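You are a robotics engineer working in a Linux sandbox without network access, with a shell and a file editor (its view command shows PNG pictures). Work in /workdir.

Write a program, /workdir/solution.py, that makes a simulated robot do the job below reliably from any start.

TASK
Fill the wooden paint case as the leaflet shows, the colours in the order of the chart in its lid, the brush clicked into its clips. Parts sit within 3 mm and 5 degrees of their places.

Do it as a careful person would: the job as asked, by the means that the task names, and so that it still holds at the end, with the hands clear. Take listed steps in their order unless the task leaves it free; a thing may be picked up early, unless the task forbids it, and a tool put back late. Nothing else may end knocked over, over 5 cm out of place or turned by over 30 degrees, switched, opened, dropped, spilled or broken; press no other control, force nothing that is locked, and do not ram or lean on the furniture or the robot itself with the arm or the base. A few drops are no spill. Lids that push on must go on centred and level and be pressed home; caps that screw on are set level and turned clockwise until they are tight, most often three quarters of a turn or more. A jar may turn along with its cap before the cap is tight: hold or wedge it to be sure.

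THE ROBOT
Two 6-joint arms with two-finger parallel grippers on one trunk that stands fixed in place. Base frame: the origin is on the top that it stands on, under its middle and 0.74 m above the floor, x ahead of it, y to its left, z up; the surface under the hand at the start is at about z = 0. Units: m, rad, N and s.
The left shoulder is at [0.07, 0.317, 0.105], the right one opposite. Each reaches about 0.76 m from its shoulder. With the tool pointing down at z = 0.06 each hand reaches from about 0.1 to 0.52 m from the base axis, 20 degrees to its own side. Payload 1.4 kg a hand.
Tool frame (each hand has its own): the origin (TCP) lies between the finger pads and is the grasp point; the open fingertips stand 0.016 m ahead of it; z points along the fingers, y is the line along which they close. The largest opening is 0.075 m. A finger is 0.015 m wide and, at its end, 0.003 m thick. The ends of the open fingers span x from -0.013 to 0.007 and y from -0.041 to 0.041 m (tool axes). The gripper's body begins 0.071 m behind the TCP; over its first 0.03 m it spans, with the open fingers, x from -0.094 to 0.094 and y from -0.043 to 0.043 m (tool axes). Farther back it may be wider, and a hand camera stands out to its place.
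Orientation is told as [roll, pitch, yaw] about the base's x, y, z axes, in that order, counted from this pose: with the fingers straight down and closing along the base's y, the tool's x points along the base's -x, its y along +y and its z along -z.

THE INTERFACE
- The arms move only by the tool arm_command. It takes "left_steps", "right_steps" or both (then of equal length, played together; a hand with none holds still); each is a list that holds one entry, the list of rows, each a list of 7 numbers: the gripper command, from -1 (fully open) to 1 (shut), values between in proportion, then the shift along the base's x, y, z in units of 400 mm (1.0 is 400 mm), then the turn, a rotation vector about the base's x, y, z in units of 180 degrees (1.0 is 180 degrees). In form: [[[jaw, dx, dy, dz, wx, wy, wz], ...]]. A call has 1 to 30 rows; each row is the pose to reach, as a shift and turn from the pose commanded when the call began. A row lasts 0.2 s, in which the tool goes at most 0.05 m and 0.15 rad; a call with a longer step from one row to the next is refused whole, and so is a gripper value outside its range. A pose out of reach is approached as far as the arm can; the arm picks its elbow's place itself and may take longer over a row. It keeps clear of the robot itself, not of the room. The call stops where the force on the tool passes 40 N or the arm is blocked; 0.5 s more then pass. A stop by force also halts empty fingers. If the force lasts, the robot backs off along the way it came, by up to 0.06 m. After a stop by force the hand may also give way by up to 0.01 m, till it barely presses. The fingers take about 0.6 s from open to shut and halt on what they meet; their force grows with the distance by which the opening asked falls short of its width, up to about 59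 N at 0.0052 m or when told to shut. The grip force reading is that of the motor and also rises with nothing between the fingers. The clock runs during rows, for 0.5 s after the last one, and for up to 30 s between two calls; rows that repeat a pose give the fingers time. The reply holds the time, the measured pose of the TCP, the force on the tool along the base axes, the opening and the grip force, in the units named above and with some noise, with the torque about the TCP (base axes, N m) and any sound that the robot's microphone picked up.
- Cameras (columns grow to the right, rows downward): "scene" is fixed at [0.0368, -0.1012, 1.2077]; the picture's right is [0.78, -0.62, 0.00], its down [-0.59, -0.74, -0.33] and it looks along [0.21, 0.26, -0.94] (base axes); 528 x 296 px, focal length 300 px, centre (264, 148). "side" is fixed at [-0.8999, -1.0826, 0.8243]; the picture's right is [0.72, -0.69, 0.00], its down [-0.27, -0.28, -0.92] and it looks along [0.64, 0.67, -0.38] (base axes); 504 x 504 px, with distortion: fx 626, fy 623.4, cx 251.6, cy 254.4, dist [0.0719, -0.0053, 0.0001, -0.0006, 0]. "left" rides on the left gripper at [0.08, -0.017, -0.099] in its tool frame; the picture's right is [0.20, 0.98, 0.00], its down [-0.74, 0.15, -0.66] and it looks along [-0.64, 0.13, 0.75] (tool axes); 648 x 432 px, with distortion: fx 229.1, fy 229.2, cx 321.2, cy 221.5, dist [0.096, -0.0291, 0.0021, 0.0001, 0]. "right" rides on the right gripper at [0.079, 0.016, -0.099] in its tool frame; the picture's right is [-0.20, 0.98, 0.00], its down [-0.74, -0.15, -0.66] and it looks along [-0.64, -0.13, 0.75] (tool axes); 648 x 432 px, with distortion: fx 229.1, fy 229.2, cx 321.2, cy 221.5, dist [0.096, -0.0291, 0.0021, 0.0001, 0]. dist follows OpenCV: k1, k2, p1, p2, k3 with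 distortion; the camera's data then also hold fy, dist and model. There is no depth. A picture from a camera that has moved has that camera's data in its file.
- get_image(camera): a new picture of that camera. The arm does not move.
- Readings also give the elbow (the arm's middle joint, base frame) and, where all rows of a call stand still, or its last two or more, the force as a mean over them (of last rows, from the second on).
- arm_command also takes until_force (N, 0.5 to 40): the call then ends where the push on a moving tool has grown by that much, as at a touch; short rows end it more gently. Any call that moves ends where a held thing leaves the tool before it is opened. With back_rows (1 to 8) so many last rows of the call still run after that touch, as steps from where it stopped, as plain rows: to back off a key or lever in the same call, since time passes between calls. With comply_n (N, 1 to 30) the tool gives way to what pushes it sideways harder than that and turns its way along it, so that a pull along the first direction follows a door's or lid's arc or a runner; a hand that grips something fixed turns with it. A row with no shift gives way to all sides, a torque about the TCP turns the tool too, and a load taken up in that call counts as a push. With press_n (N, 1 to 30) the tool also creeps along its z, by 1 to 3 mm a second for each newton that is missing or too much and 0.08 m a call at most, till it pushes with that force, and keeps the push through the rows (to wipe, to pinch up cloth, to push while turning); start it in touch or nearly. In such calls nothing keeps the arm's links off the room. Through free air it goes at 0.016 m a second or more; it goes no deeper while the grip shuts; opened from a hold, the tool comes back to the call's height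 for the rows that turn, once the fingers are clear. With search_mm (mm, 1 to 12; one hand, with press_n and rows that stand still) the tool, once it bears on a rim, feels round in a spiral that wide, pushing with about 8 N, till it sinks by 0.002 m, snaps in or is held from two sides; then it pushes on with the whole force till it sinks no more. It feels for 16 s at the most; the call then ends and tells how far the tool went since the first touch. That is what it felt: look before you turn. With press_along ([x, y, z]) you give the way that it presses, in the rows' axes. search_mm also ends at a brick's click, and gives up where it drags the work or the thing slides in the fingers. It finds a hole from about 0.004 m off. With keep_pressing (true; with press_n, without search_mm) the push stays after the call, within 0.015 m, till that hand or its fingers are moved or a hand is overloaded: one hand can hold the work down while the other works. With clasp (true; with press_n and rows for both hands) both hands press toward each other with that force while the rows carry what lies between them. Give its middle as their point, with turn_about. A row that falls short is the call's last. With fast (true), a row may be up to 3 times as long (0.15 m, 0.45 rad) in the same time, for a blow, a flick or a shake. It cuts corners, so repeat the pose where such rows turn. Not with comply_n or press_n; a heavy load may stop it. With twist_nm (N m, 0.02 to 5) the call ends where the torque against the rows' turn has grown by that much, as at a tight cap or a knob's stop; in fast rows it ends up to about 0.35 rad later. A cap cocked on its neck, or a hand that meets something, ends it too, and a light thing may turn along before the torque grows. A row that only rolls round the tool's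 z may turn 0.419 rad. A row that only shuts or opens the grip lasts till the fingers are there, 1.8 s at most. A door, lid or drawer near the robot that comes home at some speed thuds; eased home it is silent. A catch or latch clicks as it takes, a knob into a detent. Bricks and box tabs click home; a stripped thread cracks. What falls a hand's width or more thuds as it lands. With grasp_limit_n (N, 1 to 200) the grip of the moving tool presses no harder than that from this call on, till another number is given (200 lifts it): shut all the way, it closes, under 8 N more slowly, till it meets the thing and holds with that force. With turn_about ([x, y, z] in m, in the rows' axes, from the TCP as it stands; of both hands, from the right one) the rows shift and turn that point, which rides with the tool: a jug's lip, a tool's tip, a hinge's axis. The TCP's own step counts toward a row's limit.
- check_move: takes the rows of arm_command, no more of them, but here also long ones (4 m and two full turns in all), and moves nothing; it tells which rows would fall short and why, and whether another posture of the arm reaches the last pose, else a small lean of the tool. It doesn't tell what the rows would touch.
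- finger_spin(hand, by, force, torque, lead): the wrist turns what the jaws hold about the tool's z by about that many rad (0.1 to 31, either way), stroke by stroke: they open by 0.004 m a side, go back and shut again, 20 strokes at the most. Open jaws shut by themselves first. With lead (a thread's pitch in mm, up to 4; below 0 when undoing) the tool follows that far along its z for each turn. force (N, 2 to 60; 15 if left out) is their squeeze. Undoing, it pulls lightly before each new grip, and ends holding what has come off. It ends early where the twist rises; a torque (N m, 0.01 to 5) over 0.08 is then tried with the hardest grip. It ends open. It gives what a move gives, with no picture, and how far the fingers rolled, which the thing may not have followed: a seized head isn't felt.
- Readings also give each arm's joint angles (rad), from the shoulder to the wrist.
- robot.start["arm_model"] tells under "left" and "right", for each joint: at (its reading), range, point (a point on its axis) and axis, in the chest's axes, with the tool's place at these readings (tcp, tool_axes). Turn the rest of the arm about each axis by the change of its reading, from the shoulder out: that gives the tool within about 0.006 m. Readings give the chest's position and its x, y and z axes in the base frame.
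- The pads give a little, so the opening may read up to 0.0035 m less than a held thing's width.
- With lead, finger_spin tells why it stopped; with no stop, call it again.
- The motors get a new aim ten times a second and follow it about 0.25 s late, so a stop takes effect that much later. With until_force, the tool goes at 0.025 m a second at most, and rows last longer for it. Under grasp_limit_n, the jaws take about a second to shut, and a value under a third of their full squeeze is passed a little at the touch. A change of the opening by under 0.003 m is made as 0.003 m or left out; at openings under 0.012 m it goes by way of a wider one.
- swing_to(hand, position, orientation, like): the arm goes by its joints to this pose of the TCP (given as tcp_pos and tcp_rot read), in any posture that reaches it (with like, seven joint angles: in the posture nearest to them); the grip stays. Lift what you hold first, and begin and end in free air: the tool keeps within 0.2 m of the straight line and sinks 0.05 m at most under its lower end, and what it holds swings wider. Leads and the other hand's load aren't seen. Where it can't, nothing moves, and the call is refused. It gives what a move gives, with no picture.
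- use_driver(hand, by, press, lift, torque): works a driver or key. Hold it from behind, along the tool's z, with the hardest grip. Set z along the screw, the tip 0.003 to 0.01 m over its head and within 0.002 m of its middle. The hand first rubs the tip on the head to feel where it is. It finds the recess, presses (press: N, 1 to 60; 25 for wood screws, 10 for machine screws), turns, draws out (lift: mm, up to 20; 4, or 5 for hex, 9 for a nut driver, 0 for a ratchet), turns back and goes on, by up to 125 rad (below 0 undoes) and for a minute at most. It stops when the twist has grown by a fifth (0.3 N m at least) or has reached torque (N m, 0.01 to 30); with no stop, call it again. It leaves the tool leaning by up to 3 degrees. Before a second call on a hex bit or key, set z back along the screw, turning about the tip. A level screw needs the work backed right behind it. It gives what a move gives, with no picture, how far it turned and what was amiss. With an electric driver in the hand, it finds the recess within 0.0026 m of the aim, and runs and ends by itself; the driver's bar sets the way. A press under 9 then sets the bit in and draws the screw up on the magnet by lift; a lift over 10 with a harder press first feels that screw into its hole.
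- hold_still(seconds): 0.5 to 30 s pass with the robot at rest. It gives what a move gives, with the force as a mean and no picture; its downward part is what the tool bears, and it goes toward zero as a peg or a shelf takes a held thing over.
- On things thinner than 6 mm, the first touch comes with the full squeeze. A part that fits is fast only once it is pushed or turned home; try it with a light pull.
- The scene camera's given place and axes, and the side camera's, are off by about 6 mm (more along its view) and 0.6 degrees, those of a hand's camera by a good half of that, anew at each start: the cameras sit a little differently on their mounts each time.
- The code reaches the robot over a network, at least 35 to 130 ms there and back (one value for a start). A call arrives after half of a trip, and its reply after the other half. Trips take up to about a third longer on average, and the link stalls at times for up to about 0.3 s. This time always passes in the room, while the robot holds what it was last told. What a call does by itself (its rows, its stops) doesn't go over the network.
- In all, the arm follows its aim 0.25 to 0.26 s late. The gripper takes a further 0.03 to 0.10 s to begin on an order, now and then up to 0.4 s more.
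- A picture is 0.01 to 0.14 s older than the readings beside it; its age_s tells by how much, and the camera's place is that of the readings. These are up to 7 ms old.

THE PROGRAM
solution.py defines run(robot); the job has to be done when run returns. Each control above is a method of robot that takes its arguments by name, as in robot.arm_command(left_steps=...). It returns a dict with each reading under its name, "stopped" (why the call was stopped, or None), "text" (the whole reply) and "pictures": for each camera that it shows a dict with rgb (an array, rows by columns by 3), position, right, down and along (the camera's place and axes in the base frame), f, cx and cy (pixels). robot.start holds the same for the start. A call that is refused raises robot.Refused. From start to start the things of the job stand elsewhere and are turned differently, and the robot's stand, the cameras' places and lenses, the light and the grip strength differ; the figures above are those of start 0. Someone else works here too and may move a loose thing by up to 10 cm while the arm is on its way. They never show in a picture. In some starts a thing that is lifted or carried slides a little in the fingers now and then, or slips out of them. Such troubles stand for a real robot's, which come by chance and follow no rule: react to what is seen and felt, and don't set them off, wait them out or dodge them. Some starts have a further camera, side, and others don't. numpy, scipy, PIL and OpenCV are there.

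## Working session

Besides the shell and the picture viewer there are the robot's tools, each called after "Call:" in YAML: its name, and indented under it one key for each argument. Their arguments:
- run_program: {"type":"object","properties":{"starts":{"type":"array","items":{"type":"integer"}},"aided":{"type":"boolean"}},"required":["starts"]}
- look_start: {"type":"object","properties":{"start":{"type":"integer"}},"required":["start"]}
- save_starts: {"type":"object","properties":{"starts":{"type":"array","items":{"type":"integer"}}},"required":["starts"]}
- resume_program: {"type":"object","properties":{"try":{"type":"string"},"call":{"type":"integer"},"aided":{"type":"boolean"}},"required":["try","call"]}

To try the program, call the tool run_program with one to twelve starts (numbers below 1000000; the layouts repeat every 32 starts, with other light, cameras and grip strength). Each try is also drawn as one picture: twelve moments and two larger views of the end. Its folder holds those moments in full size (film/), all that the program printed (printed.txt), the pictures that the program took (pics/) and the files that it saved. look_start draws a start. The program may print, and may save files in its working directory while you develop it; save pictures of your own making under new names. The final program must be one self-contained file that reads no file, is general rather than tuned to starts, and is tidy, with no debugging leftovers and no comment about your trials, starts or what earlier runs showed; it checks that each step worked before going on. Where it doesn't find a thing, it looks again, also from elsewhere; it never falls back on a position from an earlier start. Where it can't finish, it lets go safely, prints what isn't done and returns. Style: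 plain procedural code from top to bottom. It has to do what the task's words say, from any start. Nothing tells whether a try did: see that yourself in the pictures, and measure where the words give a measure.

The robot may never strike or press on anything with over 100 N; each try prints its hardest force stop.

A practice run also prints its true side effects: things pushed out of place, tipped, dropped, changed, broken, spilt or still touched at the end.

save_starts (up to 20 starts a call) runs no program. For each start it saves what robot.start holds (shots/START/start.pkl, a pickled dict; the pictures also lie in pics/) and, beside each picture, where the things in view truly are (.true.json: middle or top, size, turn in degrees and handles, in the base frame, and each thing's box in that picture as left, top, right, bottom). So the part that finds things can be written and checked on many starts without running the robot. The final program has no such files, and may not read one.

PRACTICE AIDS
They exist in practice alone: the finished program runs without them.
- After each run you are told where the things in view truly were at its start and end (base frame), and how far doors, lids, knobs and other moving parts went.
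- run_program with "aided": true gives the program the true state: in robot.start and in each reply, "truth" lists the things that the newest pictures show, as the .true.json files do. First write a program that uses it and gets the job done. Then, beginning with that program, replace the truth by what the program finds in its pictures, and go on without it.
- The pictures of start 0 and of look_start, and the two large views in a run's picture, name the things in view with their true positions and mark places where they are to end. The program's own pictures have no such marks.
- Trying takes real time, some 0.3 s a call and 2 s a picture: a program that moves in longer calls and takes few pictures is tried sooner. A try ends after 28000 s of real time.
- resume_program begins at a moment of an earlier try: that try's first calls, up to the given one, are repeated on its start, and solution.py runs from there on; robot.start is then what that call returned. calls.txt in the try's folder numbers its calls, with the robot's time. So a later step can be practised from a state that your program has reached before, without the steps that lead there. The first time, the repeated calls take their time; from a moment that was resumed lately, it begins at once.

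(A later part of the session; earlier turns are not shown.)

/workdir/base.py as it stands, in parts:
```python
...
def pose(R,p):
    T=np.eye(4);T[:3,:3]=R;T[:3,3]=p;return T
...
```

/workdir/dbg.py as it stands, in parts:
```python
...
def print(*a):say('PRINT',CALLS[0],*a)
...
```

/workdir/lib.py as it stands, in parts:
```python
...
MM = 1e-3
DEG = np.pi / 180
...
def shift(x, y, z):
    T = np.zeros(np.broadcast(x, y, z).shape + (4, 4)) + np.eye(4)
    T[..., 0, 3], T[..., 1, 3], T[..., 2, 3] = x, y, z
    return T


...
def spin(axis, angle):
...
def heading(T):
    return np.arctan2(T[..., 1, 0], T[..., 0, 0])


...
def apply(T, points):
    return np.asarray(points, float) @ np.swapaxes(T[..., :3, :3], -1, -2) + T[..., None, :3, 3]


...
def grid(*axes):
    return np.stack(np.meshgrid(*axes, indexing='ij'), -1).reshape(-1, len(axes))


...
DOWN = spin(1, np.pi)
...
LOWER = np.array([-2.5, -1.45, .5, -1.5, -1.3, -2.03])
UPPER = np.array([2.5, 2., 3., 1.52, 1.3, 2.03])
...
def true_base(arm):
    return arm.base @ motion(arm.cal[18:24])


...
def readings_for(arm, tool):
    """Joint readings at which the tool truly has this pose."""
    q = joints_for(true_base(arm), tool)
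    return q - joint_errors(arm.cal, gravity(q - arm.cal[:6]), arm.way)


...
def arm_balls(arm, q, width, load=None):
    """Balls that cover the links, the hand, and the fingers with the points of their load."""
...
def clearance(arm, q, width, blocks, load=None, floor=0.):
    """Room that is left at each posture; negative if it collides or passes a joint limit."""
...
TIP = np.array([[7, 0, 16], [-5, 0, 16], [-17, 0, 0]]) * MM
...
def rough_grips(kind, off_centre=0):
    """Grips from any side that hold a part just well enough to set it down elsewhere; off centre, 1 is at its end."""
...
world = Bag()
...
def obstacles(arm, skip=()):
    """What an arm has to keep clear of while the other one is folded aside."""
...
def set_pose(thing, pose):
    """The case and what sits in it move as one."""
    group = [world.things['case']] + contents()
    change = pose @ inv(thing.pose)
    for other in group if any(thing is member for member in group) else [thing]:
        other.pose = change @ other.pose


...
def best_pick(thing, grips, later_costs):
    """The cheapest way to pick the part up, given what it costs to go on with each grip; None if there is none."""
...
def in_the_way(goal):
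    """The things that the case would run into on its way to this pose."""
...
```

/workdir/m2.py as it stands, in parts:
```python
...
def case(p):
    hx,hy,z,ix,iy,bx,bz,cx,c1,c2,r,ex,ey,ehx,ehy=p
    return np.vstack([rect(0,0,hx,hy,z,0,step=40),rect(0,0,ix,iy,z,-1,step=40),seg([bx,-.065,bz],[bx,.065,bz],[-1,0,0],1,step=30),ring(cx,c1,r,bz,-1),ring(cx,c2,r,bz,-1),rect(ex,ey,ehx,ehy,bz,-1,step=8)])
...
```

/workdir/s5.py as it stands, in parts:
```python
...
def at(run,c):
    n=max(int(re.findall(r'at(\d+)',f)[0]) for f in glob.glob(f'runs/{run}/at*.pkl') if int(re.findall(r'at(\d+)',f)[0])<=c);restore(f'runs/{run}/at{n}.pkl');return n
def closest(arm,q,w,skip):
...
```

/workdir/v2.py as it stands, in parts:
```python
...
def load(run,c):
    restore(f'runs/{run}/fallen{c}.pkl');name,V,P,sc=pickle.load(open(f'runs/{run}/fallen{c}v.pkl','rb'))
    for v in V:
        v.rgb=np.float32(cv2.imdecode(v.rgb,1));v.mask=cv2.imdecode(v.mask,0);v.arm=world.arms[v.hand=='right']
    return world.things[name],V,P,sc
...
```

View /workdir/v/a.png

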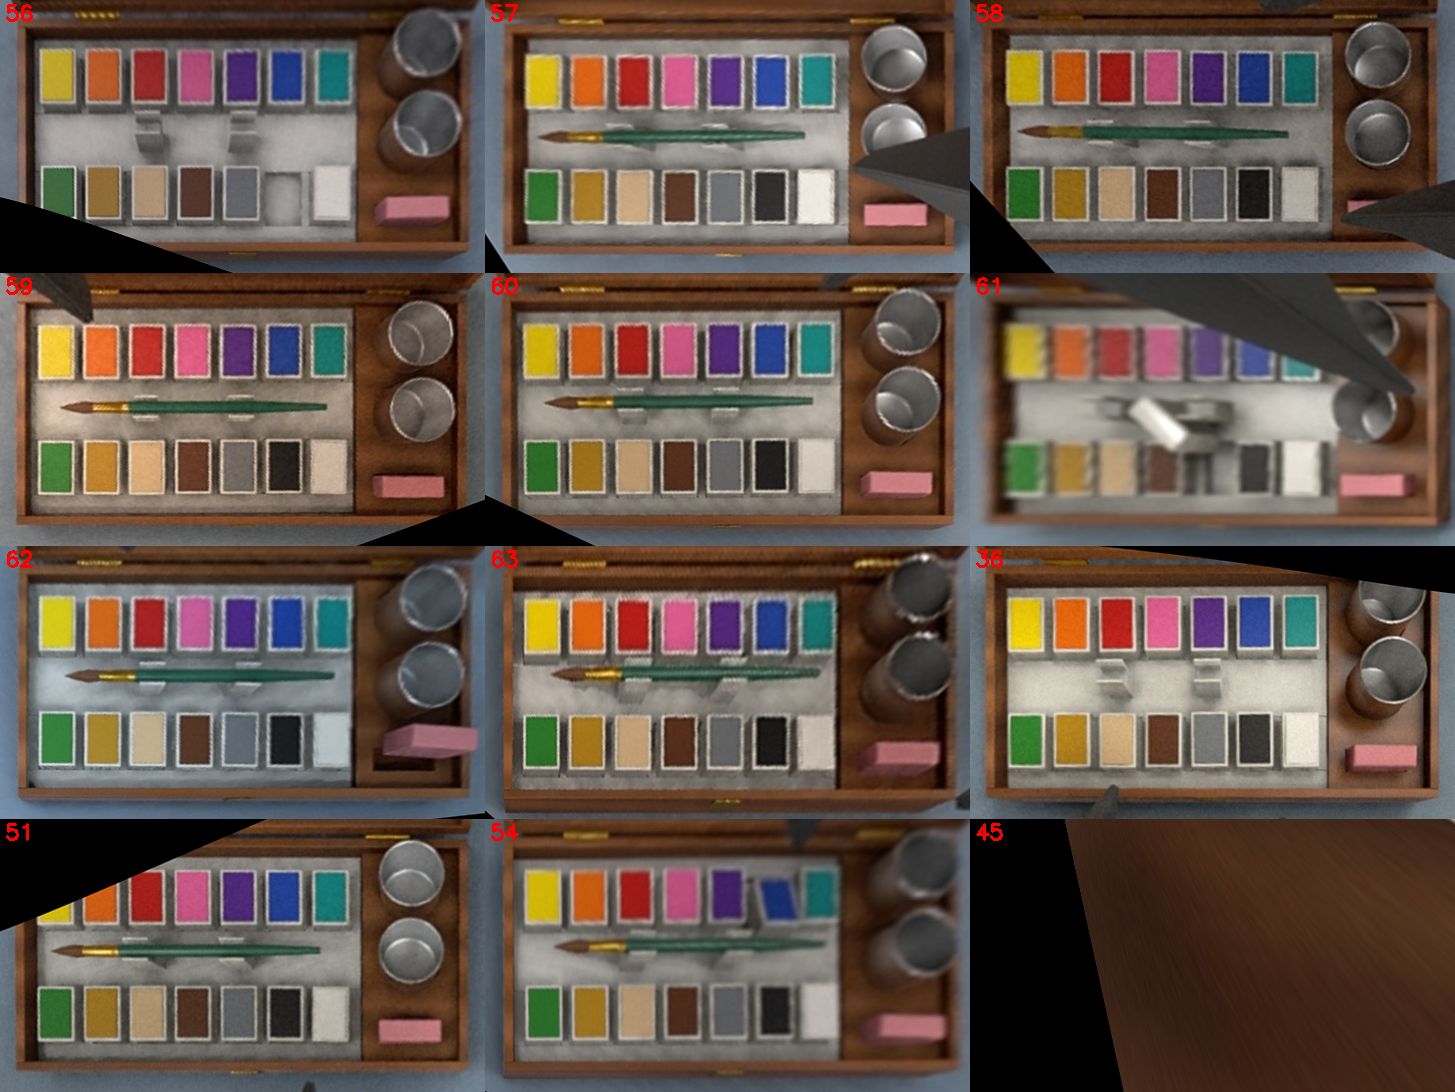

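```bash
cd /workdir; cat src/g_find.py src/h_survey.py
```

```text
# ---------------------------------------------------------------- finding things by their colours

def probes(points, *labels):
    """Points of a thing (mm) with the colours that they may show."""
    return np.array(points, float) * MM, np.isin(np.arange(7), labels)


def outline(half_x, half_y, z, count=4):
    along = np.linspace(-1, 1, count)
    return np.vstack([grid(along * half_x, [-half_y, half_y], [z]), grid([-half_x, half_x], along[1:-1] * half_y, [z])])


def on_lid(x, y, z):
    return apply(LID, grid(x, y, z) * MM) / MM


def on_sheet(y, z):
    return apply(SHEET, grid([0], y, z) * MM) / MM


ROUND = circle(0, 0, 1, 0, 0, 12)[:, :3] / MM
PROBES = {
    'case': [probes(np.vstack([outline(143, 72, 24, 5), outline(100, 30, 10, 3)]), WOOD, PINK),
             probes(on_lid([-140, -50, 50, 140], [12], [146]), WOOD, PINK),
             probes(np.vstack([grid([-120, -40, 40, 120], [-88], [12]), grid([-160, 160], [-50, 0, 50], [12])]), TABLE)],
    'leaflet': [probes(on_sheet(np.linspace(-202, 202, 6), [10, 30]), PALE), probes(on_sheet([-202, 202], [80, 160, 240]), PALE),
                probes(on_sheet([-135, -100, -65, 80, 120], [70]), WOOD, PINK, OTHER),
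                probes(grid([-7, -25], np.linspace(-200, 200, 5), [0]), TABLE),
                probes(grid([5, 20], [218, 235], [6]), TABLE), probes(grid([5, 20], [-218, -235], [6]), TABLE)],
    'insert': [probes(np.vstack([outline(106, 66, 10, 5), outline(70, 12, 10, 3)]), PALE),
               probes(np.vstack([outline(116, 76, 6, 5), outline(130, 90, 6)]), TABLE, WOOD)],
    'eraser': [probes(np.vstack([outline(16, 3, 25), outline(16, 3, 12, 2)]), PINK),
               probes(np.vstack([outline(24, 12, 27), outline(26, 14, 10, 2)]), TABLE, PALE, WOOD, OTHER)],
    'dipper': [probes(np.vstack([ROUND * 17.5, ROUND[::3] * 8]) + [0, 0, 34], PALE, OTHER),
               probes(ROUND * 23 + [0, 0, 34], TABLE, WOOD)],
    'brush': [probes(grid([-50, -30, -10, 10, 30], [0], [0]), GREEN), probes(grid(np.linspace(-78, 37, 12), [0], [0]), GREEN, OTHER),
              probes(grid([45, 55, 65, 75], [0], [0]), WOOD, PINK),
              probes(np.vstack([grid([-75, -55, 55, 75], [-7, 7], [0]), grid([-91, 91], [0], [0])]), TABLE, PALE)],
}


def agreement(kind, views, poses):
    """For each pose and each group of probes, how well the views bear it out (0.5 where unseen)."""
    points = apply(poses, np.vstack([p for p, _ in PROBES[kind]]))
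    allowed = np.vstack([np.tile(a, (len(p), 1)) for p, a in PROBES[kind]])
    votes, count = np.zeros((2,) + points.shape[:2])
    centres = poses[:, :3, 3] + [0, 0, .015]
    for view in views:
        ray = view.pose[:3, 3] - centres
        weight = np.minimum(1, (.3 / norm(ray)) ** 2) * np.clip(ray[:, 2] / norm(ray) / .3 - 1, 0, 1)
        use = np.flatnonzero((weight > .05) & ~hidden(view.pose[None, :3, 3], centres, tall_blocks(kind))[0])
        P = apply(inv(view.pose), points[use])
        labels = view.labels[nearest_pixels(view, pixels(view, P))] * (P[..., 2] > .03)
        votes[use] += weight[use, None] * allowed[np.arange(len(allowed)), labels]
        count[use] += weight[use, None] * (labels > 0)
    share = (votes + .02) / (count + .04)
    ends = np.cumsum([len(p) for p, _ in PROBES[kind]])
    return np.stack([group.mean(1) for group in np.split(share, ends[:-1], 1)], 1)


def vacant(poses, name):
    """Whether these poses lie on the table and off all other things."""
    balls = np.c_[poses[:, :2, 3], np.full(len(poses), .008), np.full(len(poses), .005)][:, None]
    others = standing([name] + [thing.name for thing in contents() if name == 'case'])[len(BLOCKS['stand']):]
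    clear = (distances(balls, others) > 0) & (distances(balls, BLOCKS['stand']) > -.012)
    on_table = (poses[:, :2, 3] @ WALL_NORMALS < world.table_reach - .06 * (name == 'leaflet')).all(1)
    return clear & on_table & (poses[:, 0, 3] > -.1)


def search(thing, views, rest=np.eye(4), near=None):
    """The pose, resting as given, in which the views show this thing best, and its agreement."""
    points, allowed = PROBES[thing.kind][0]
    points = apply(rest, points)
    seeds = []
    for view in views:
        spots = np.argwhere(allowed[view.labels[::2, ::2]])[:, ::-1] * 2.
        if len(spots):
            ground, steep = on_level(view, spots[RANDOM.integers(len(spots), size=min(2000, 3 * len(spots)))], points[:, 2].mean())
            seeds += list(ground[steep > .4])
    seeds = np.reshape(seeds, (-1, 3))
    yaws = RANDOM.uniform(-np.pi, np.pi, len(seeds)) / (3 if thing.kind == 'leaflet' else 1)
    anchor = points[RANDOM.integers(len(points), size=len(seeds))]
    poses = flat(seeds[:, 0], seeds[:, 1], yaws) @ shift(-anchor[:, 0], -anchor[:, 1], 0)
    if near is not None:
        poses = poses[norm(poses[:, :2, 3] - near[:2, 3]) < .16]
    poses = RANDOM.permutation(poses[vacant(poses, thing.name)])[:4000] if len(poses) else poses
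    if not len(poses):
        return None, 0
    scores = agreement(thing.kind, views, poses @ rest).mean(1)
    size = np.ptp(points[:, :2], axis=0).max()
    for step, keep in enumerate((40, 30, 20, 10, 6, 4, 3, 2, 1)):
        poses = poses[np.argsort(-scores)[:keep]]
        jolt = RANDOM.normal(size=(3, len(poses), 20 + 6 * step)) * .65 ** step
        jolt[:, :, 0] = 0
        tries = poses[:, None] @ flat(.12 * size * jolt[0], .12 * size * jolt[1], .3 * jolt[2])
        scores = agreement(thing.kind, views, tries.reshape(-1, 4, 4) @ rest).mean(1) * vacant(tries.reshape(-1, 4, 4), thing.name)
        scores = scores.reshape(tries.shape[:2])
        poses, scores = tries[np.arange(len(poses)), scores.argmax(1)], scores.max(1)
    return poses[0] @ rest, scores[0]


# The colours of the chart, in its order, as they look where the table looks like TABLE_COLOUR.
CHART = {'yellow': (229, 205, 31), 'orange': (224, 113, 43), 'red': (184, 58, 54), 'pink': (223, 106, 153),
         'purple': (96, 61, 137), 'blue': (53, 78, 159), 'teal': (48, 139, 138), 'green': (68, 129, 64),
         'gold': (178, 134, 52), 'beige': (213, 182, 139), 'brown': (102, 65, 52), 'grey': (119, 119, 121),
         'black': (52, 50, 47), 'white': (236, 231, 223)}
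TABLE_COLOUR = np.array([128, 142, 156.])


def labels_at(view, points):
    return view.labels[nearest_pixels(view, project(view, points))]


def colour_misfit(view, rgb, pose):
    """How far a colour is from each of the chart's, in the light that the table has round this pose.

    The cameras differ a little in gain and cast, and much in their black level.
    """
    warm, green, _ = view.table - tints(TABLE_COLOUR)
    cast = np.exp([warm / 2 - green, 0, -warm / 2 - green])
    ring = apply(level(pose), outline(24, 30, 0, 6) * MM)
    table = sample(view.rgb, project(view, ring))[labels_at(view, ring) == TABLE] / cast
    light = np.percentile(table.mean(1), 75) if len(table) > 4 else .85 * np.exp(view.table[2])
    chart = np.array(list(CHART.values())) / 140
    modes = np.stack([.04 * chart, .1 * (1 - chart), .012 * chart * [1, 0, -1]], 2)
    miss = rgb / cast / light - chart
    return np.sqrt((miss * np.linalg.solve(modes @ modes.swapaxes(1, 2) + np.eye(3) * .012 ** 2, miss[..., None])[..., 0]).sum(1))


def loose_pans(view):
    """Pans that stand on the table in this view, each with its pose and its colour."""
    pans = []
    for patch in paint_patches(view):
        around = labels_at(view, apply(patch.pose, outline(22, 28, 12, 5) * MM))
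        if (around == TABLE).sum() >= max(5, .45 * (around != UNSEEN).sum()):
            seen = inv(view.pose) @ patch.pose
            misfit = colour_misfit(view, patch.colour, patch.pose)
            fit = fit_edges(view, seen, edges_of('pan', seen, white=misfit[-1] == misfit.min()), spread_of(2, 4, 2, 6))
            if fit.support > SUPPORT['pan']:
                pans.append(Bag(view=view, seen=fit.pose, support=fit.support, misfit=misfit))
    return pans



# ---------------------------------------------------------------- finding a part that has been dropped

FACES = np.array([np.eye(4), spin(1, np.pi)] + [spin(axis, angle) for axis in (0, 1) for angle in (np.pi / 2, -np.pi / 2)])


def trace_edges(view):
    """Note the picture's edge pixels and, for eight directions, how far each pixel is from an edge that runs that way.

    The edges of the case and of what sits in it are left out.
    """
    view.telling = view.mask.copy()
    for thing in [world.things['case']] + contents():
        edges = moved_edges(thing.pose, edges_of(thing.kind, inv(view.pose) @ thing.pose))
        edges = edges[in_sight(view, edges[:, :3], standing())]
        ends = project(view, edges[:, None, :3] + edges[:, None, 3:6] * [[-.003], [.003]])
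        cv2.polylines(view.telling, np.int32(np.round(ends)), False, 0, 2)
    smooth = cv2.GaussianBlur(np.sqrt(np.float32(view.rgb) + 10) * 2, (0, 0), .7)
    dx, dy = (cv2.Sobel(smooth, cv2.CV_32F, k, 1 - k) for k in (1, 0))
    channel = (dx ** 2 + dy ** 2).argmax(2)[..., None]
    dx, dy = (np.take_along_axis(d, channel, 2)[..., 0] for d in (dx, dy))
    thin = cv2.Canny(np.int16(16 * dx), np.int16(16 * dy), 40, 80, L2gradient=True) > 0
    view.busy = cv2.blur(np.float32(cv2.dilate(np.uint8(thin), np.ones((3, 3), np.uint8))), (3, 3))
    thin &= view.telling > 0
    view.edge_pixels, angle = np.argwhere(thin)[:, ::-1] * 1., np.arctan2(dy, dx)
    view.to_edge = np.float16([cv2.distanceTransform(np.uint8(~thin | (np.abs(np.sin(angle - way)) < .92)), cv2.DIST_L2, 3)
                               for way in np.arange(8) * np.pi / 8]).clip(0, 99)


def edge_agreement(thing, views, poses, tolerance, count=60):
    """For each pose of a small part, the share of its edges that the views show to within the tolerance."""
    edges = SOLIDS[thing.kind][np.linspace(0, len(SOLIDS[thing.kind]) - 1, count).astype(int)]
    middles = (poses @ BLOCKS[thing.kind][0][0])[:, :3, 3]
    blocks = standing([thing.name])
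    found, total = np.full(len(poses), .03 * count), np.full(len(poses), .1 * count)
    for view in views:
        eye, seen = view.pose[:3, 3], inv(view.pose) @ poses
        P = apply(seen, edges[:, :3])
        uv = pixels(view, P)
        step = pixels(view, apply(seen, edges[:, :3] + 1e-4 * edges[:, 3:6])) - uv
        way = np.round(np.arctan2(step[..., 1], step[..., 0]) * 8 / np.pi).astype(int) % 8
        v, u = nearest_pixels(view, uv)
        weight = np.minimum(1, (.25 / norm(eye - middles)) ** 2) * ~hidden(eye[None], middles + [0, 0, .005], blocks)[0]
        weight = weight[:, None] * showing(edges, apply(inv(poses), [eye])[:, 0]) * view.telling[v, u] * (P[..., 2] > .03)
        found += (weight / (1 + (view.to_edge[way, v, u] * P[..., 2] / view.focal[0] / tolerance) ** 2)).sum(1)
        total += weight.sum(1)
    return found / total


def clutter(thing, views, poses):
    """For each pose of a small part's middle, the share of its faces on which the views show edges or wrong colours."""
    _, half, rounding = BLOCKS[thing.kind][0]
    normals = np.repeat(np.vstack([np.eye(3), -np.eye(3)]), 4, 0)
    points = normals + (1 - np.abs(normals)) * np.tile([[1, 1, 1], [1, -1, -1], [-1, 1, -1], [-1, -1, 1]], (6, 1)) * .42
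    points = points * half * ([.92, .92, 1] if rounding else 1)
    wrong = np.isin(np.arange(7), {'pan': [TABLE, WOOD, PINK, GREEN], 'eraser': [TABLE, PALE, GREEN], 'dipper': []}[thing.kind])
    found, total = np.full(len(poses), .5), np.ones(len(poses))
    for view in views:
        ray = apply(inv(poses), view.pose[None, :3, 3]) - points
        v, u = nearest_pixels(view, project(view, apply(poses, points)))
        weight = np.maximum((ray * normals).sum(2) / norm(ray) - .3, 0) * view.mask[v, u] * np.minimum(1, (.2 / norm(ray)) ** 2)
        odd = np.maximum(view.busy[v, u], wrong[view.labels[v, u]] & ((normals[:, 2] == 0) | (thing.kind != 'pan')))
        found, total = found + (weight * odd).sum(1), total + weight.sum(1)
    return found / total


def top_shown(thing, views, pose):
    """Positive if the views show a part's top where it should be and not on its bottom, negative if the other way round.

    A pan's top is its paint. A dipper's top is open, and looks mottled where its bottom looks even.
    """
    votes, height = [], 2 * BLOCKS[thing.kind][0][1][2]
    for view, (z, side) in [(view, face) for view in views for face in ((height, 1), (0, -1))]:
        points = apply(pose, np.vstack([ROUND, ROUND[::2] / 2]) * (.002 if thing.kind == 'pan' else .014) + [0, 0, z])
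        ray = view.pose[:3, 3] - points.mean(0)
        if side * ray @ pose[:3, 2] > .25 * norm(ray) and in_sight(view, points, standing([thing.name])).all():
            colours = sample(view.rgb, project(view, points))
            if thing.kind == 'pan':
                misfit = colour_misfit(view, colours.mean(0), pose) / 20
                like_top = misfit[-1] - misfit[list(CHART).index(thing.name)]
            else:
                like_top = 5 * (np.log(colours.mean(1) + 10).std() - .095)
            votes.append(side * np.clip(like_top, -.3, .3))
    return np.sum(votes) / (len(votes) + .5)


def pink_shown(thing, views, pose):
    """Positive if most of the views show the eraser's colour at its middle."""
    middle = apply(pose, [[0, 0, .013]])
    votes = [labels_at(view, middle)[0] == PINK for view in views if in_sight(view, middle, standing([thing.name]))[0]]
    return 2 * np.sum(votes) / (len(votes) + .5) - 1


def likely_spots(thing, points, count):
    """Some of these points at random, most of them near where the part fell."""
    chance = np.exp(-norm((points - thing.last[:3, 3])[:, :2]) / .05)
    return points[RANDOM.choice(len(points), count, p=chance / chance.sum())] + RANDOM.normal(size=(count, 3)) * .007


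def lying_on_table(thing, views):
    """For each of a part's faces, the pose on it that the views bear out best, with its agreement."""
    blocks = [(pose, half + .004, rounding) for pose, half, rounding in standing([thing.name])]
    seeds = []
    for view in views:
        points, steep = on_level(view, view.edge_pixels, .012)
        seeds += list(points[(steep > .4) & ~hidden(view.pose[None, :3, 3], points, blocks)[0]])
    seeds = np.reshape(seeds, (-1, 3))
    seeds = seeds[vacant(shift(*seeds.T), thing.name)] if len(seeds) else seeds
    found = []
    for rest in grounded(thing.kind, FACES) if len(seeds) else []:
        poses = flat(*likely_spots(thing, seeds, 1500).T[:2], RANDOM.uniform(-np.pi, np.pi, 1500))
        scores = edge_agreement(thing, views, poses @ rest, .004, 36)
        for step, keep in enumerate((24, 12, 8, 5, 3, 2, 1, 1)):
            poses = poses[np.argsort(-scores)[:keep]]
            jolt = RANDOM.normal(size=(3, len(poses), 24 + 4 * step)) * .68 ** step
            jolt[:, :, 0] = 0
            tries = (poses[:, None] @ flat(.004 * jolt[0], .004 * jolt[1], .25 * jolt[2])).reshape(-1, 4, 4)
            scores = edge_agreement(thing, views, tries @ rest, .0012 + .002 * .6 ** step, 50 + 10 * step)
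            scores = (scores * vacant(tries, thing.name)).reshape(len(poses), -1)
            poses, scores = tries.reshape(len(poses), -1, 4, 4)[np.arange(len(poses)), scores.argmax(1)], scores.max(1)
        found.append((poses[0] @ rest, scores[0]))
    return found


def lying_in_case(thing, views):
    """In the case a part may lie at any slant: the pose that the views bear out best, both ways up, with its agreement."""
    case, (middle, half, _) = world.things['case'], BLOCKS[thing.kind][0]
    seeds = np.vstack([on_level(view, view.edge_pixels, .03)[0] for view in views])
    seeds = seeds[(np.abs(apply(inv(case.pose), seeds)[:, :2]) < [.155, .085]).all(1)]
    if not len(seeds) or norm(seeds - thing.last[:3, 3] * [1, 1, 0]).min() > .15:
        return []
    poses = motion(np.c_[likely_spots(thing, seeds, 32000), Rotation.random(32000, RANDOM).as_rotvec()])
    points = apply(poses, grid(*np.outer(half, [-.9, 0, .9])))
    ground = np.zeros(points.shape[:2])
    for pose, size, _ in [b for other in [case] + contents() for b in placed(other.kind, other.pose) if b[0][2, 2] > .99]:
        ground = np.maximum(ground, (pose[2, 3] + size[2]) * (np.abs(apply(inv(pose), points)[..., :2]) < size[:2]).all(-1))
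    poses = shift(0, 0, (ground - points[..., 2]).max(1) - .003) @ poses
    scores = np.concatenate([edge_agreement(thing, views, part @ inv(middle), .003, 30) - .25 * clutter(thing, views, part)
                             for part in np.split(poses, 16)])
    for step, keep in enumerate((500, 250, 120, 60, 30, 16, 8, 5, 3, 2)):
        poses = poses[np.argsort(-scores)[:keep]]
        jolt = RANDOM.normal(size=(keep, 16 + 6 * step, 6)) * .74 ** step * np.repeat([.0028, .17], 3)
        jolt[:, 0] = 0
        tries = poses[:, None] @ motion(jolt)
        scores = edge_agreement(thing, views, tries.reshape(-1, 4, 4) @ inv(middle), .001 + .002 * .65 ** step, 40 + 10 * step)
        scores -= .5 * clutter(thing, views, tries.reshape(-1, 4, 4))
        poses, scores = tries[np.arange(keep), scores.reshape(keep, -1).argmax(1)], scores.reshape(keep, -1).max(1)
    return [(poses[scores.argmax()] @ flip @ inv(middle), scores.max()) for flip in FACES[:2]]


def search_fallen(thing, views, lying):
    """Of the poses that lying() offers, the one in which the views show a part best; and its agreement."""
    best, insert = (None, 0), world.things['insert']
    for view in [view for view in views if not hasattr(view, 'to_edge')]:
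        fit = insert.done and measure(view, insert, insert.pose, spread_of(2, 1.5, .5, 2))
        if fit and fit.share > .4 and fit.support > SUPPORT['insert']:
            view.pose = insert.pose @ inv(fit.pose)
        trace_edges(view)
    for pose, score in lying(thing, views):
        shown = (pink_shown if thing.kind == 'eraser' else top_shown)(thing, views, pose)
        score += .3 * (shown if thing.kind == 'pan' else min(shown, 0))
        if score > best[1]:
            best = pose, score
    return best


# ---------------------------------------------------------------- looking over the table

CELLS = grid(np.arange(.02, .8, .035), np.arange(-.84, .85, .035), [.01])


def look(arm):
    return as_view(world.robot.get_image(camera=arm.name)['pictures'][arm.name], arm)


def by_ferrule(view, pose):
    """The brush's outline says little about its place lengthwise; the step from green to gold does."""
    x, eye = np.arange(-5, 88.), (inv(pose) @ view.pose)[:3, 3]
    points = apply(pose @ spin(0, np.arctan2(-eye[1], eye[2])), grid(x, [-1.5, 0, 1.5], [3.3]) * MM)
    red, green, _ = np.log(sample(view.rgb, project(view, points)) + 8).T
    warm = np.where(in_sight(view, points), np.clip(red - green, -.2, .2), np.nan).reshape(-1, 3).mean(1)
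    step = np.nan_to_num(np.convolve(warm, np.repeat([.1, -.1], 10), 'valid'))
    offset = x[step.argmax() + 10] - 41.1
    return pose @ shift(offset * MM * (step.max() > .25 and abs(offset) > 2.5), 0, 0)


def measure(view, thing, pose, spread):
    """Fit a thing that is thought to be at this pose; None if too little of it is in sight."""
    if thing.kind == 'brush':
        pose = by_ferrule(view, pose)
    edges = edges_of(thing.kind, inv(view.pose) @ pose, thing.fallen, thing.name == 'white')
    for pan in [pan for pan in contents() if pan.kind == 'pan' and thing.kind == 'insert']:
        home = SEATS[pan.name].home
        own = edges_of('pan', inv(view.pose) @ pose @ home, white=pan.name == 'white')
        covered = (np.abs(edges[:, :2] - home[:2, 3]) < [.014, .02]).all(1)
        edges = np.vstack([edges[~covered], moved_edges(home, own[own[:, 2] > 14 * MM][::3])])
    blocks = standing(skip=[thing.name]) + placed(thing.kind, pose)
    seen = in_sight(view, apply(pose, edges[:, :3]), blocks, thing.held and thing.kind in SMALL)
    if seen.sum() < 16:
        return None
    fit = fit_edges(view, inv(view.pose) @ pose, edges[seen], spread)
    fit.view, fit.share, fit.place = view, seen.mean(), view.pose @ fit.pose
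    return fit


def missing():
    return [thing for thing in world.things.values() if thing.pose is None and thing.kind in SUPPORT and not thing.fallen]


def find_thing(thing, views):
    """Search for a thing by its colours, and make sure of it by its edges."""
    for height in (.017, .004) if thing.kind == 'brush' else (0,):
        pose, score = search(thing, views, shift(0, 0, height))
        if score < {'dipper': .85, 'eraser': .82, 'brush': .7}.get(thing.kind, .75):
            continue
        if thing.kind == 'leaflet':
            return pose
        nearest = sorted(views, key=lambda view: norm((view.pose - pose)[:3, 3]))[:7]
        fits = [measure(view, thing, pose, spread_of(4, 1.5, .5, 4)) for view in nearest]
        fits = [fit for fit in fits if fit and fit.share > .3 and fit.support > SUPPORT[thing.kind]]
        if fits:
            return level(max(fits, key=lambda fit: fit.share * fit.support).place, height)
    return None


def find_pans(views):
    """Give the colours that are missing to the pans that stand where nothing is known to be."""
    pans = [pan for view in views for pan in view.pans if abs((view.pose @ pan.seen)[2, 3]) < .009]
    pans.sort(key=lambda pan: norm(pan.seen[:3, 3]) / pan.support)
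    groups = []
    for pan in pans:
        pose = level(pan.view.pose @ pan.seen)
        near = [group for group in groups if norm((group.pose - pose)[:2, 3]) < .022]
        if near:
            near[0].misfits.append(pan.misfit)
        elif vacant(pose[None], None)[0]:
            groups.append(Bag(pose=pose, misfits=[pan.misfit]))
    wanted = [k for k, name in enumerate(CHART) if world.things[name].pose is None and not world.things[name].fallen]
    if groups and wanted:
        misfit = np.array([np.median(group.misfits, 0) for group in groups])
        cost = (misfit - .8 * misfit.min(1, keepdims=True) + [[1 / len(group.misfits)] for group in groups])[:, wanted]
        for i, j in zip(*linear_sum_assignment(np.minimum(cost, 4))):
            if cost[i, j] < 4:
                world.things[list(CHART)[wanted[j]]].pose = groups[i].pose


def identify(views):
    for view in views:
        if not hasattr(view, 'pans'):
            view.pans = loose_pans(view)
    for thing in missing():
        pose = None if thing.kind == 'pan' else find_thing(thing, views)
        if pose is not None:
            thing.pose = pose if thing.last is None else thing.last
            set_pose(thing, pose)
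            if thing.kind == 'brush' and pose[2, 3] > .01:
                world.things['rest'].pose = level(pose)
    find_pans(views)


def unseen(views):
    """How badly these views show each cell of the table."""
    return (1 - .7 * sight_quality(np.reshape([view.pose for view in views], (-1, 4, 4)), CELLS, tall_blocks())).prod(0)


def look_further(arms, views, weights):
    """Take one more picture, of the wanted part of the table that these views show worst."""
    weights = weights * unseen(views)
    outlooks = [outlook for arm in arms for outlook in best_outlooks(arm, CELLS, weights)]
    for _, arm, q in sorted(outlooks, key=lambda outlook: -outlook[0]):
        try:
            travel(arm, q, None if arm.held else FULL_OPEN)
        except Trouble:
            continue
        views.append(look(arm))
        return


def within_reach(arms):
    """Weights for the table's cells: things lie mostly in front of the arms."""
    distance = np.min([norm(CELLS - arm.base[:3, 3]) for arm in arms], 0)
    on_table = (CELLS[:, :2] @ WALL_NORMALS < world.table_reach).all(1)
    return on_table * np.clip((.74 - distance) / .2, 0, 1) * np.clip((.82 - np.abs(CELLS[:, 1])) / .3, 0, 1)


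def calibrate_on_colours():
    """First calibration: the fingers show how each camera sits, and pans of one colour are the same pan."""
    for view in world.views:
        fit = fit_edges(view, inv(true_mount(view.arm)), finger_edges(view.width), spread_of(3, 3, .25, .25))
        if fit.support > .6:
            world.sightings.append(Bag(**vars(fit), view=view, body=None))
    world.leniency = 3e4
    calibrate(3)
    for view in world.views:
        view.mask = open_area(view)
        view.pans = loose_pans(view)
    for k, name in enumerate(CHART):
        pans = [pan for view in world.views for pan in view.pans if pan.misfit.argmin() == k]
        if len(pans) > 1:
            poses = np.array([pan.view.pose @ pan.seen for pan in pans])
            apart = norm(poses[:, None, :2, 3] - poses[:, :2, 3])
            middle = np.minimum(apart, .08).sum(1).argmin()
            body = Bag(pose=level(poses[middle]), error=np.zeros(6))
            for pan, pose, distance in zip(pans, poses, apart[middle]):
                if distance < .08:
                    seen = pan.seen @ spin(2, np.pi * (np.cos(heading(pose) - heading(body.pose)) < 0))
                    fit = fit_edges(pan.view, seen, edges_of('pan', seen, white=name == 'white'), spread_of(1, 6, 3, 3))
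                    world.sightings.append(Bag(**vars(fit), view=pan.view, body=body))
    world.leniency = 3e4
    calibrate(12)


def contents():
    return [thing for thing in world.things.values() if thing.done]


def set_pose(thing, pose):
    """The case and what sits in it move as one."""
    group = [world.things['case']] + contents()
    change = pose @ inv(thing.pose)
    for other in group if any(thing is member for member in group) else [thing]:
        other.pose = change @ other.pose


def lose(thing):
    thing.last = thing.last if thing.pose is None else thing.pose
    thing.pose, thing.body, thing.done, thing.unseen = None, None, False, 1


def add_sightings(view, spread):
    """Note where this view shows the things that stand on the table; returns those that should be in it but are not."""
    gone = []
    for thing in world.things.values():
        if thing.kind in SUPPORT and thing.pose is not None and not thing.done and not thing.held:
            far = norm((view.pose - thing.pose)[:3, 3])
            if thing.body is None and thing.kind in ('case', 'insert', 'pan') and abs(thing.pose[2, 3]) < .004:
                thing.body = Bag(pose=level(thing.pose), error=np.zeros(6))
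            fit = far < .55 and measure(view, thing, thing.body.pose if thing.body else thing.pose, spread)
            if fit and thing.body and fit.support > .6 and fit.share > .3:
                world.sightings.append(Bag(**vars(fit), body=thing.body))
            elif fit and fit.support < .7 * SUPPORT[thing.kind] and fit.share > .7 and far < .26:
                gone.append(thing)
    return gone


def recalibrate(rounds):
    calibrate(rounds)
    for thing in world.things.values():
        if thing.body:
            set_pose(thing, thing.body.pose)


def calibrate_on_things():
    """Second calibration, on every thing that has been found in every picture that shows it."""
    world.sightings, world.leniency = [s for s in world.sightings if not s.body], 300
    for thing in world.things.values():
        thing.body = None
    for view in world.views:
        add_sightings(view, spread_of(2, 2, .7, 2))
    recalibrate(6)


def learn_from(view):
    """Refine the calibration on a picture taken at work, and notice things that have been moved."""
    for thing in world.things.values():
        if thing.body and norm((thing.pose - thing.body.pose)[:2, 3]) > .005:
            thing.body = None
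    for old in world.views:
        old.rgb = old.mask = old.labels = None
    world.views.append(view)
    gone = add_sightings(view, spread_of(3, 3, .7, 2))
    if len(world.views) > 60:
        old = world.views.pop(30)
        world.sightings = [s for s in world.sightings if s.view is not old]
    world.leniency = 100
    recalibrate(3)
    view.pose = true_tool(view.arm, view.q) @ true_mount(view.arm)
    for thing in gone:
        lose(thing)
    if gone:
        identify([view])


def survey():
    """Calibrate the arms and find all things."""
    for arm in world.arms:
        views = []
        for _ in range(9):
            look_further([arm], views, within_reach([arm]) * (CELLS[:, 1] * arm.side > -.2))
            world.views += views[-1:]
    calibrate_on_colours()
    for view in world.views:
        extend_table(view)
    leaflet = world.things['leaflet']
    for attempt in range(10):
        for name in CHART:
            world.things[name].pose = None
        identify(world.views)
        if leaflet.pose is None:
            leaflet.pose = find_thing(leaflet, world.views)
        world.surveyed = world.things['case'].pose is not None and (leaflet.pose is not None or attempt > 3)
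        calibrate_on_things()
        if world.surveyed and not missing():
            break
        look_further(world.arms, world.views, within_reach(world.arms))


def around(pose, radius=.1):
    return np.exp(-(norm(CELLS - pose[:3, 3]) / radius) ** 2)
```

View /workdir/runs/021_start56/film.png

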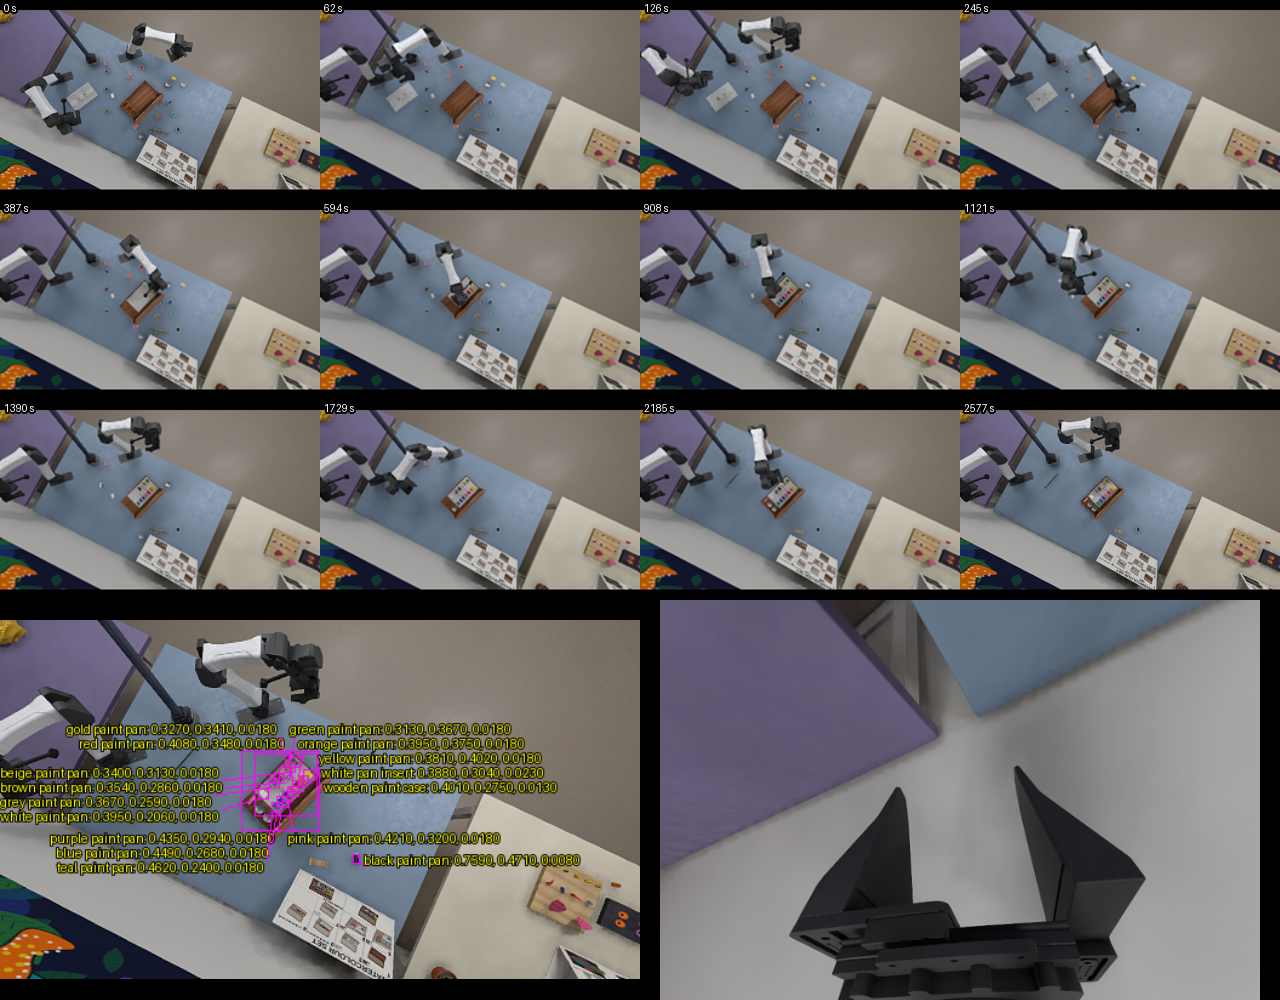

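```bash
cd /workdir; grep -E "brush|second dipper|black|SLIDE" runs/021_start56/log.txt | grep -vE " loc | seat " | sed -E 's/^ +//' | cut -c1-110 | awk '{k=$0; gsub(/[0-9.]+/,"",k); if(k!=p)print; p=k}' | head -40; ls runs/021_start56/film | head -20; ls shots/24/pics
```

```text
views 28 missing ['rest', 'second dipper', 'brush'] clock 276.9 calls 79 cpu 51 MB 183
SLIDE 193 [-36.4 -21.0 0.0 -0.0 0.0 -0.0] []
black call 670 None 1.2s
PRINT 670 the black cannot be gripped
black call 671 None 1.1s
PRINT 671 the black cannot be gripped
black call 672 None 1.0s
PRINT 672 the black cannot be gripped
black call 673 None 1.5s
PRINT 673 the black cannot be gripped
black call 674 None 0.9s
PRINT 674 the black cannot be gripped
black call 675 None 1.4s
PRINT 675 the black cannot be gripped
black call 676 None 1.0s
PRINT 676 the black cannot be gripped
black call 677 None 1.2s
PRINT 677 the black cannot be gripped
second dipper call 726 ('left', 17.6, 'w', 40, 'lean', -43, '', 'via spot') 3.3s
SLIDE 726 [-1.6 1.4 0.0 0.0 -0.0 -0.0] []
second dipper call 737 ('left', 18.2, 'w', 40, 'lean', -43, '', 'via spot') 2.8s
LOST second dipper (0.23, 1.0)
c761 DOWN second dipper False 
SEEK second dipper 761
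second dipper call 763 ('left', 0.2, 'w', 40, 'lean', 0, '', '') 1.2s
c782 IN second dipper [1.5 -1.0 0.2] ok
SEEK brush 808
brush call 810 ('left', 21.5, 'w', 8, 'lean', -18, '', 'via spot') 7.1s
c832 DOWN brush False 
brush call 832 None 7.4s
PRINT 832 the brush cannot be gripped
brush call 834 None 7.4s
PRINT 834 the brush cannot be gripped
brush call 835 None 6.8s
PRINT 835 the brush cannot be gripped
brush call 836 None 7.2s
PRINT 836 the brush cannot be gripped
brush call 837 None 6.7s
PRINT 837 the brush cannot be gripped
brush call 838 None 6.9s
00_0s.png
01_62s.png
02_126s.png
03_245s.png
04_387s.png
05_594s.png
06_908s.png
07_1121s.png
08_1390s.png
09_1729s.png
10_2185s.png
11_2577s.png
000_left.json
000_left.png
000_left.true.json
000_right.json
000_right.png
000_right.true.json
000_scene.json
000_scene.png
000_scene.true.json
000_side.json
000_side.png
000_side.true.json
```

```bash
cd /workdir; cat > x3.py <<'EOF'
from s5 import *
at('021_start56',671);case=world.things['case'];t=world.things['black'];now=case.pose
print((t.pose[:3,3]*1e3).round(),heading(t.pose)/DEG,world.case_shift*1e3,[(x.name,(x.pose[:2,3]*1e3).round()) for x in world.things.values() if x.pose is not None and not x.done])
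def opts():
    out=[]
    for oc in (0,.5,-.5,.85,-.85):
        p=best_pick(t,rough_grips('pan',oc),lambda a,u:0)
        out.append(p and (round(p.cost,1),round(np.arcsin((t.pose@p.hold)[2,0])/DEG),round(p.grip['width']*1e3)))
    return out
set_pose(case,shift(0,-2,0)@now);print('no case',opts());set_pose(case,now)
for d,w in grid([.084,.126,.168,.21],np.arange(-150,1,30)*DEG):
    goal=shift(*d*np.array([np.cos(w),np.sin(w),0])-world.case_shift)@now;b=[x.name for x in in_the_way(goal)]
    set_pose(case,goal);o=opts();set_pose(case,now)
    if any(o):print(d,round(w/DEG),o,b)
EOF
python3 x3.py
```

```text
[770. 461.   0.] 71.12048880694216 [-35.4  21.4   0. ] [('case', array([410., 270.])), ('leaflet', array([800., 214.])), ('black', array([770., 461.])), ('white', array([340.,  57.])), ('first dipper', array([412., 509.])), ('second dipper', array([720., 172.])), ('eraser', array([68., 85.]))]
no case [None, None, None, None, None]
```

```bash
cd /workdir; cat > x4.py <<'EOF'
from s5 import *
at('021_start56',671);case=world.things['case'];t=world.things['black'];now=case.pose;arm=world.arms[0]
print((apply(true_base(arm),[[0,0,0]])*1e3).round())
yaw,lean,roll,off=grid(np.arange(0,360,7.5),np.arange(-84,85,6),np.arange(-12,13,6),[0,-6,-10]).T
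T=spin(2,yaw*DEG)@spin(0,roll*DEG)@spin(1,lean*DEG)@DOWN
pad=apply(T,[[0,0,.012]])[:,0];rad=np.array([710,161,0])/728
P=shift(t.pose[0,3]-pad[:,0]+off*MM*rad[0],t.pose[1,3]-pad[:,1]+off*MM*rad[1],.004+.022*np.abs(np.sin(roll*DEG))-apply(T,TIP)[...,2].min(1))@T
q=readings_for(arm,P);ok=((q>LOWER)&(q<UPPER)).all(1);print(ok.sum())
set_pose(case,shift(0,-2,0)@now);r=clearance(arm,q,.045,obstacles(arm,['black']));set_pose(case,now);r2=clearance(arm,q,.045,obstacles(arm,['black']))
for o in (0,-6,-10):
  for l in np.unique(lean):
    k=ok&(lean==l)&(off==o)
    if k.any():print(o,l,k.sum(),'yaws',yaw[k].min(),yaw[k].max(),'room %.1f with case %.1f'%(r[k].max()*1e3,r2[k].max()*1e3),'elbow %.2f'%q[k,2].max())
k=r.argmax();print(q[k],closest(arm,q[k],.045,['black']))
b,h,tp=arm_balls(arm,q[None,k],np.array([.045]));print((b[0]*1e3).round(),(h[0][:,2]-h[0][:,3]).min())
EOF
python3 x4.py; python3 - <<'EOF'
import pickle
s=pickle.load(open('/workdir/shots/24/start.pkl','rb'));print([(j['range']) for j in s['arm_model']['left']['joints']] if 'joints' in s['arm_model']['left'] else s['arm_model']['left'].keys())
EOF
```

```text
[[ 60. 302.  -0.]]
559
0 -84.0 52 yaws 0.0 352.5 room -70.2 with case -70.2 elbow 1.15
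0 -78.0 47 yaws 0.0 352.5 room -56.5 with case -56.5 elbow 1.08
0 -72.0 40 yaws 0.0 352.5 room -42.2 with case -42.5 elbow 0.96
0 -66.0 26 yaws 0.0 352.5 room -27.5 with case -29.9 elbow 0.77
-6 -84.0 55 yaws 0.0 352.5 room -70.2 with case -70.2 elbow 1.20
-6 -78.0 51 yaws 0.0 352.5 room -56.5 with case -56.5 elbow 1.13
-6 -72.0 45 yaws 0.0 352.5 room -42.2 with case -42.2 elbow 1.02
-6 -66.0 32 yaws 0.0 352.5 room -27.5 with case -27.8 elbow 0.86
-6 -60.0 4 yaws 0.0 30.0 room -12.7 with case -20.1 elbow 0.55
-10 -84.0 56 yaws 0.0 352.5 room -70.2 with case -70.2 elbow 1.24
-10 -78.0 52 yaws 0.0 352.5 room -56.5 with case -56.5 elbow 1.17
-10 -72.0 46 yaws 0.0 352.5 room -42.2 with case -42.2 elbow 1.06
-10 -66.0 36 yaws 0.0 352.5 room -27.5 with case -27.5 elbow 0.90
-10 -60.0 17 yaws 0.0 352.5 room -12.6 with case -17.5 elbow 0.64
[ 0.2  1.2  0.6  0.2 -0.  -0.2] [(-17.5, 'body', 'case', 8, [-29, 12, -323]), (-14.1, 'body', 'case', 6, [-36, 8, -284])]
[[192. 333. 147.  52.]
 [233. 342. 161.  52.]
 [275. 352. 176.  52.]
 [320. 362. 192.  52.]
 [374. 375. 238.  46.]
 [412. 383. 226.  46.]
 [449. 392. 214.  46.]
 [486. 400. 202.  46.]
 [523. 409. 190.  46.]
 [565. 418. 177.  46.]
 [628. 432. 141.  40.]
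 [658. 439. 195.  43.]
 [613. 429. 213.  38.]] -0.012649854368978183
dict_keys(['at', 'range', 'point', 'axis', 'slides', 'tcp', 'tool_axes'])
```

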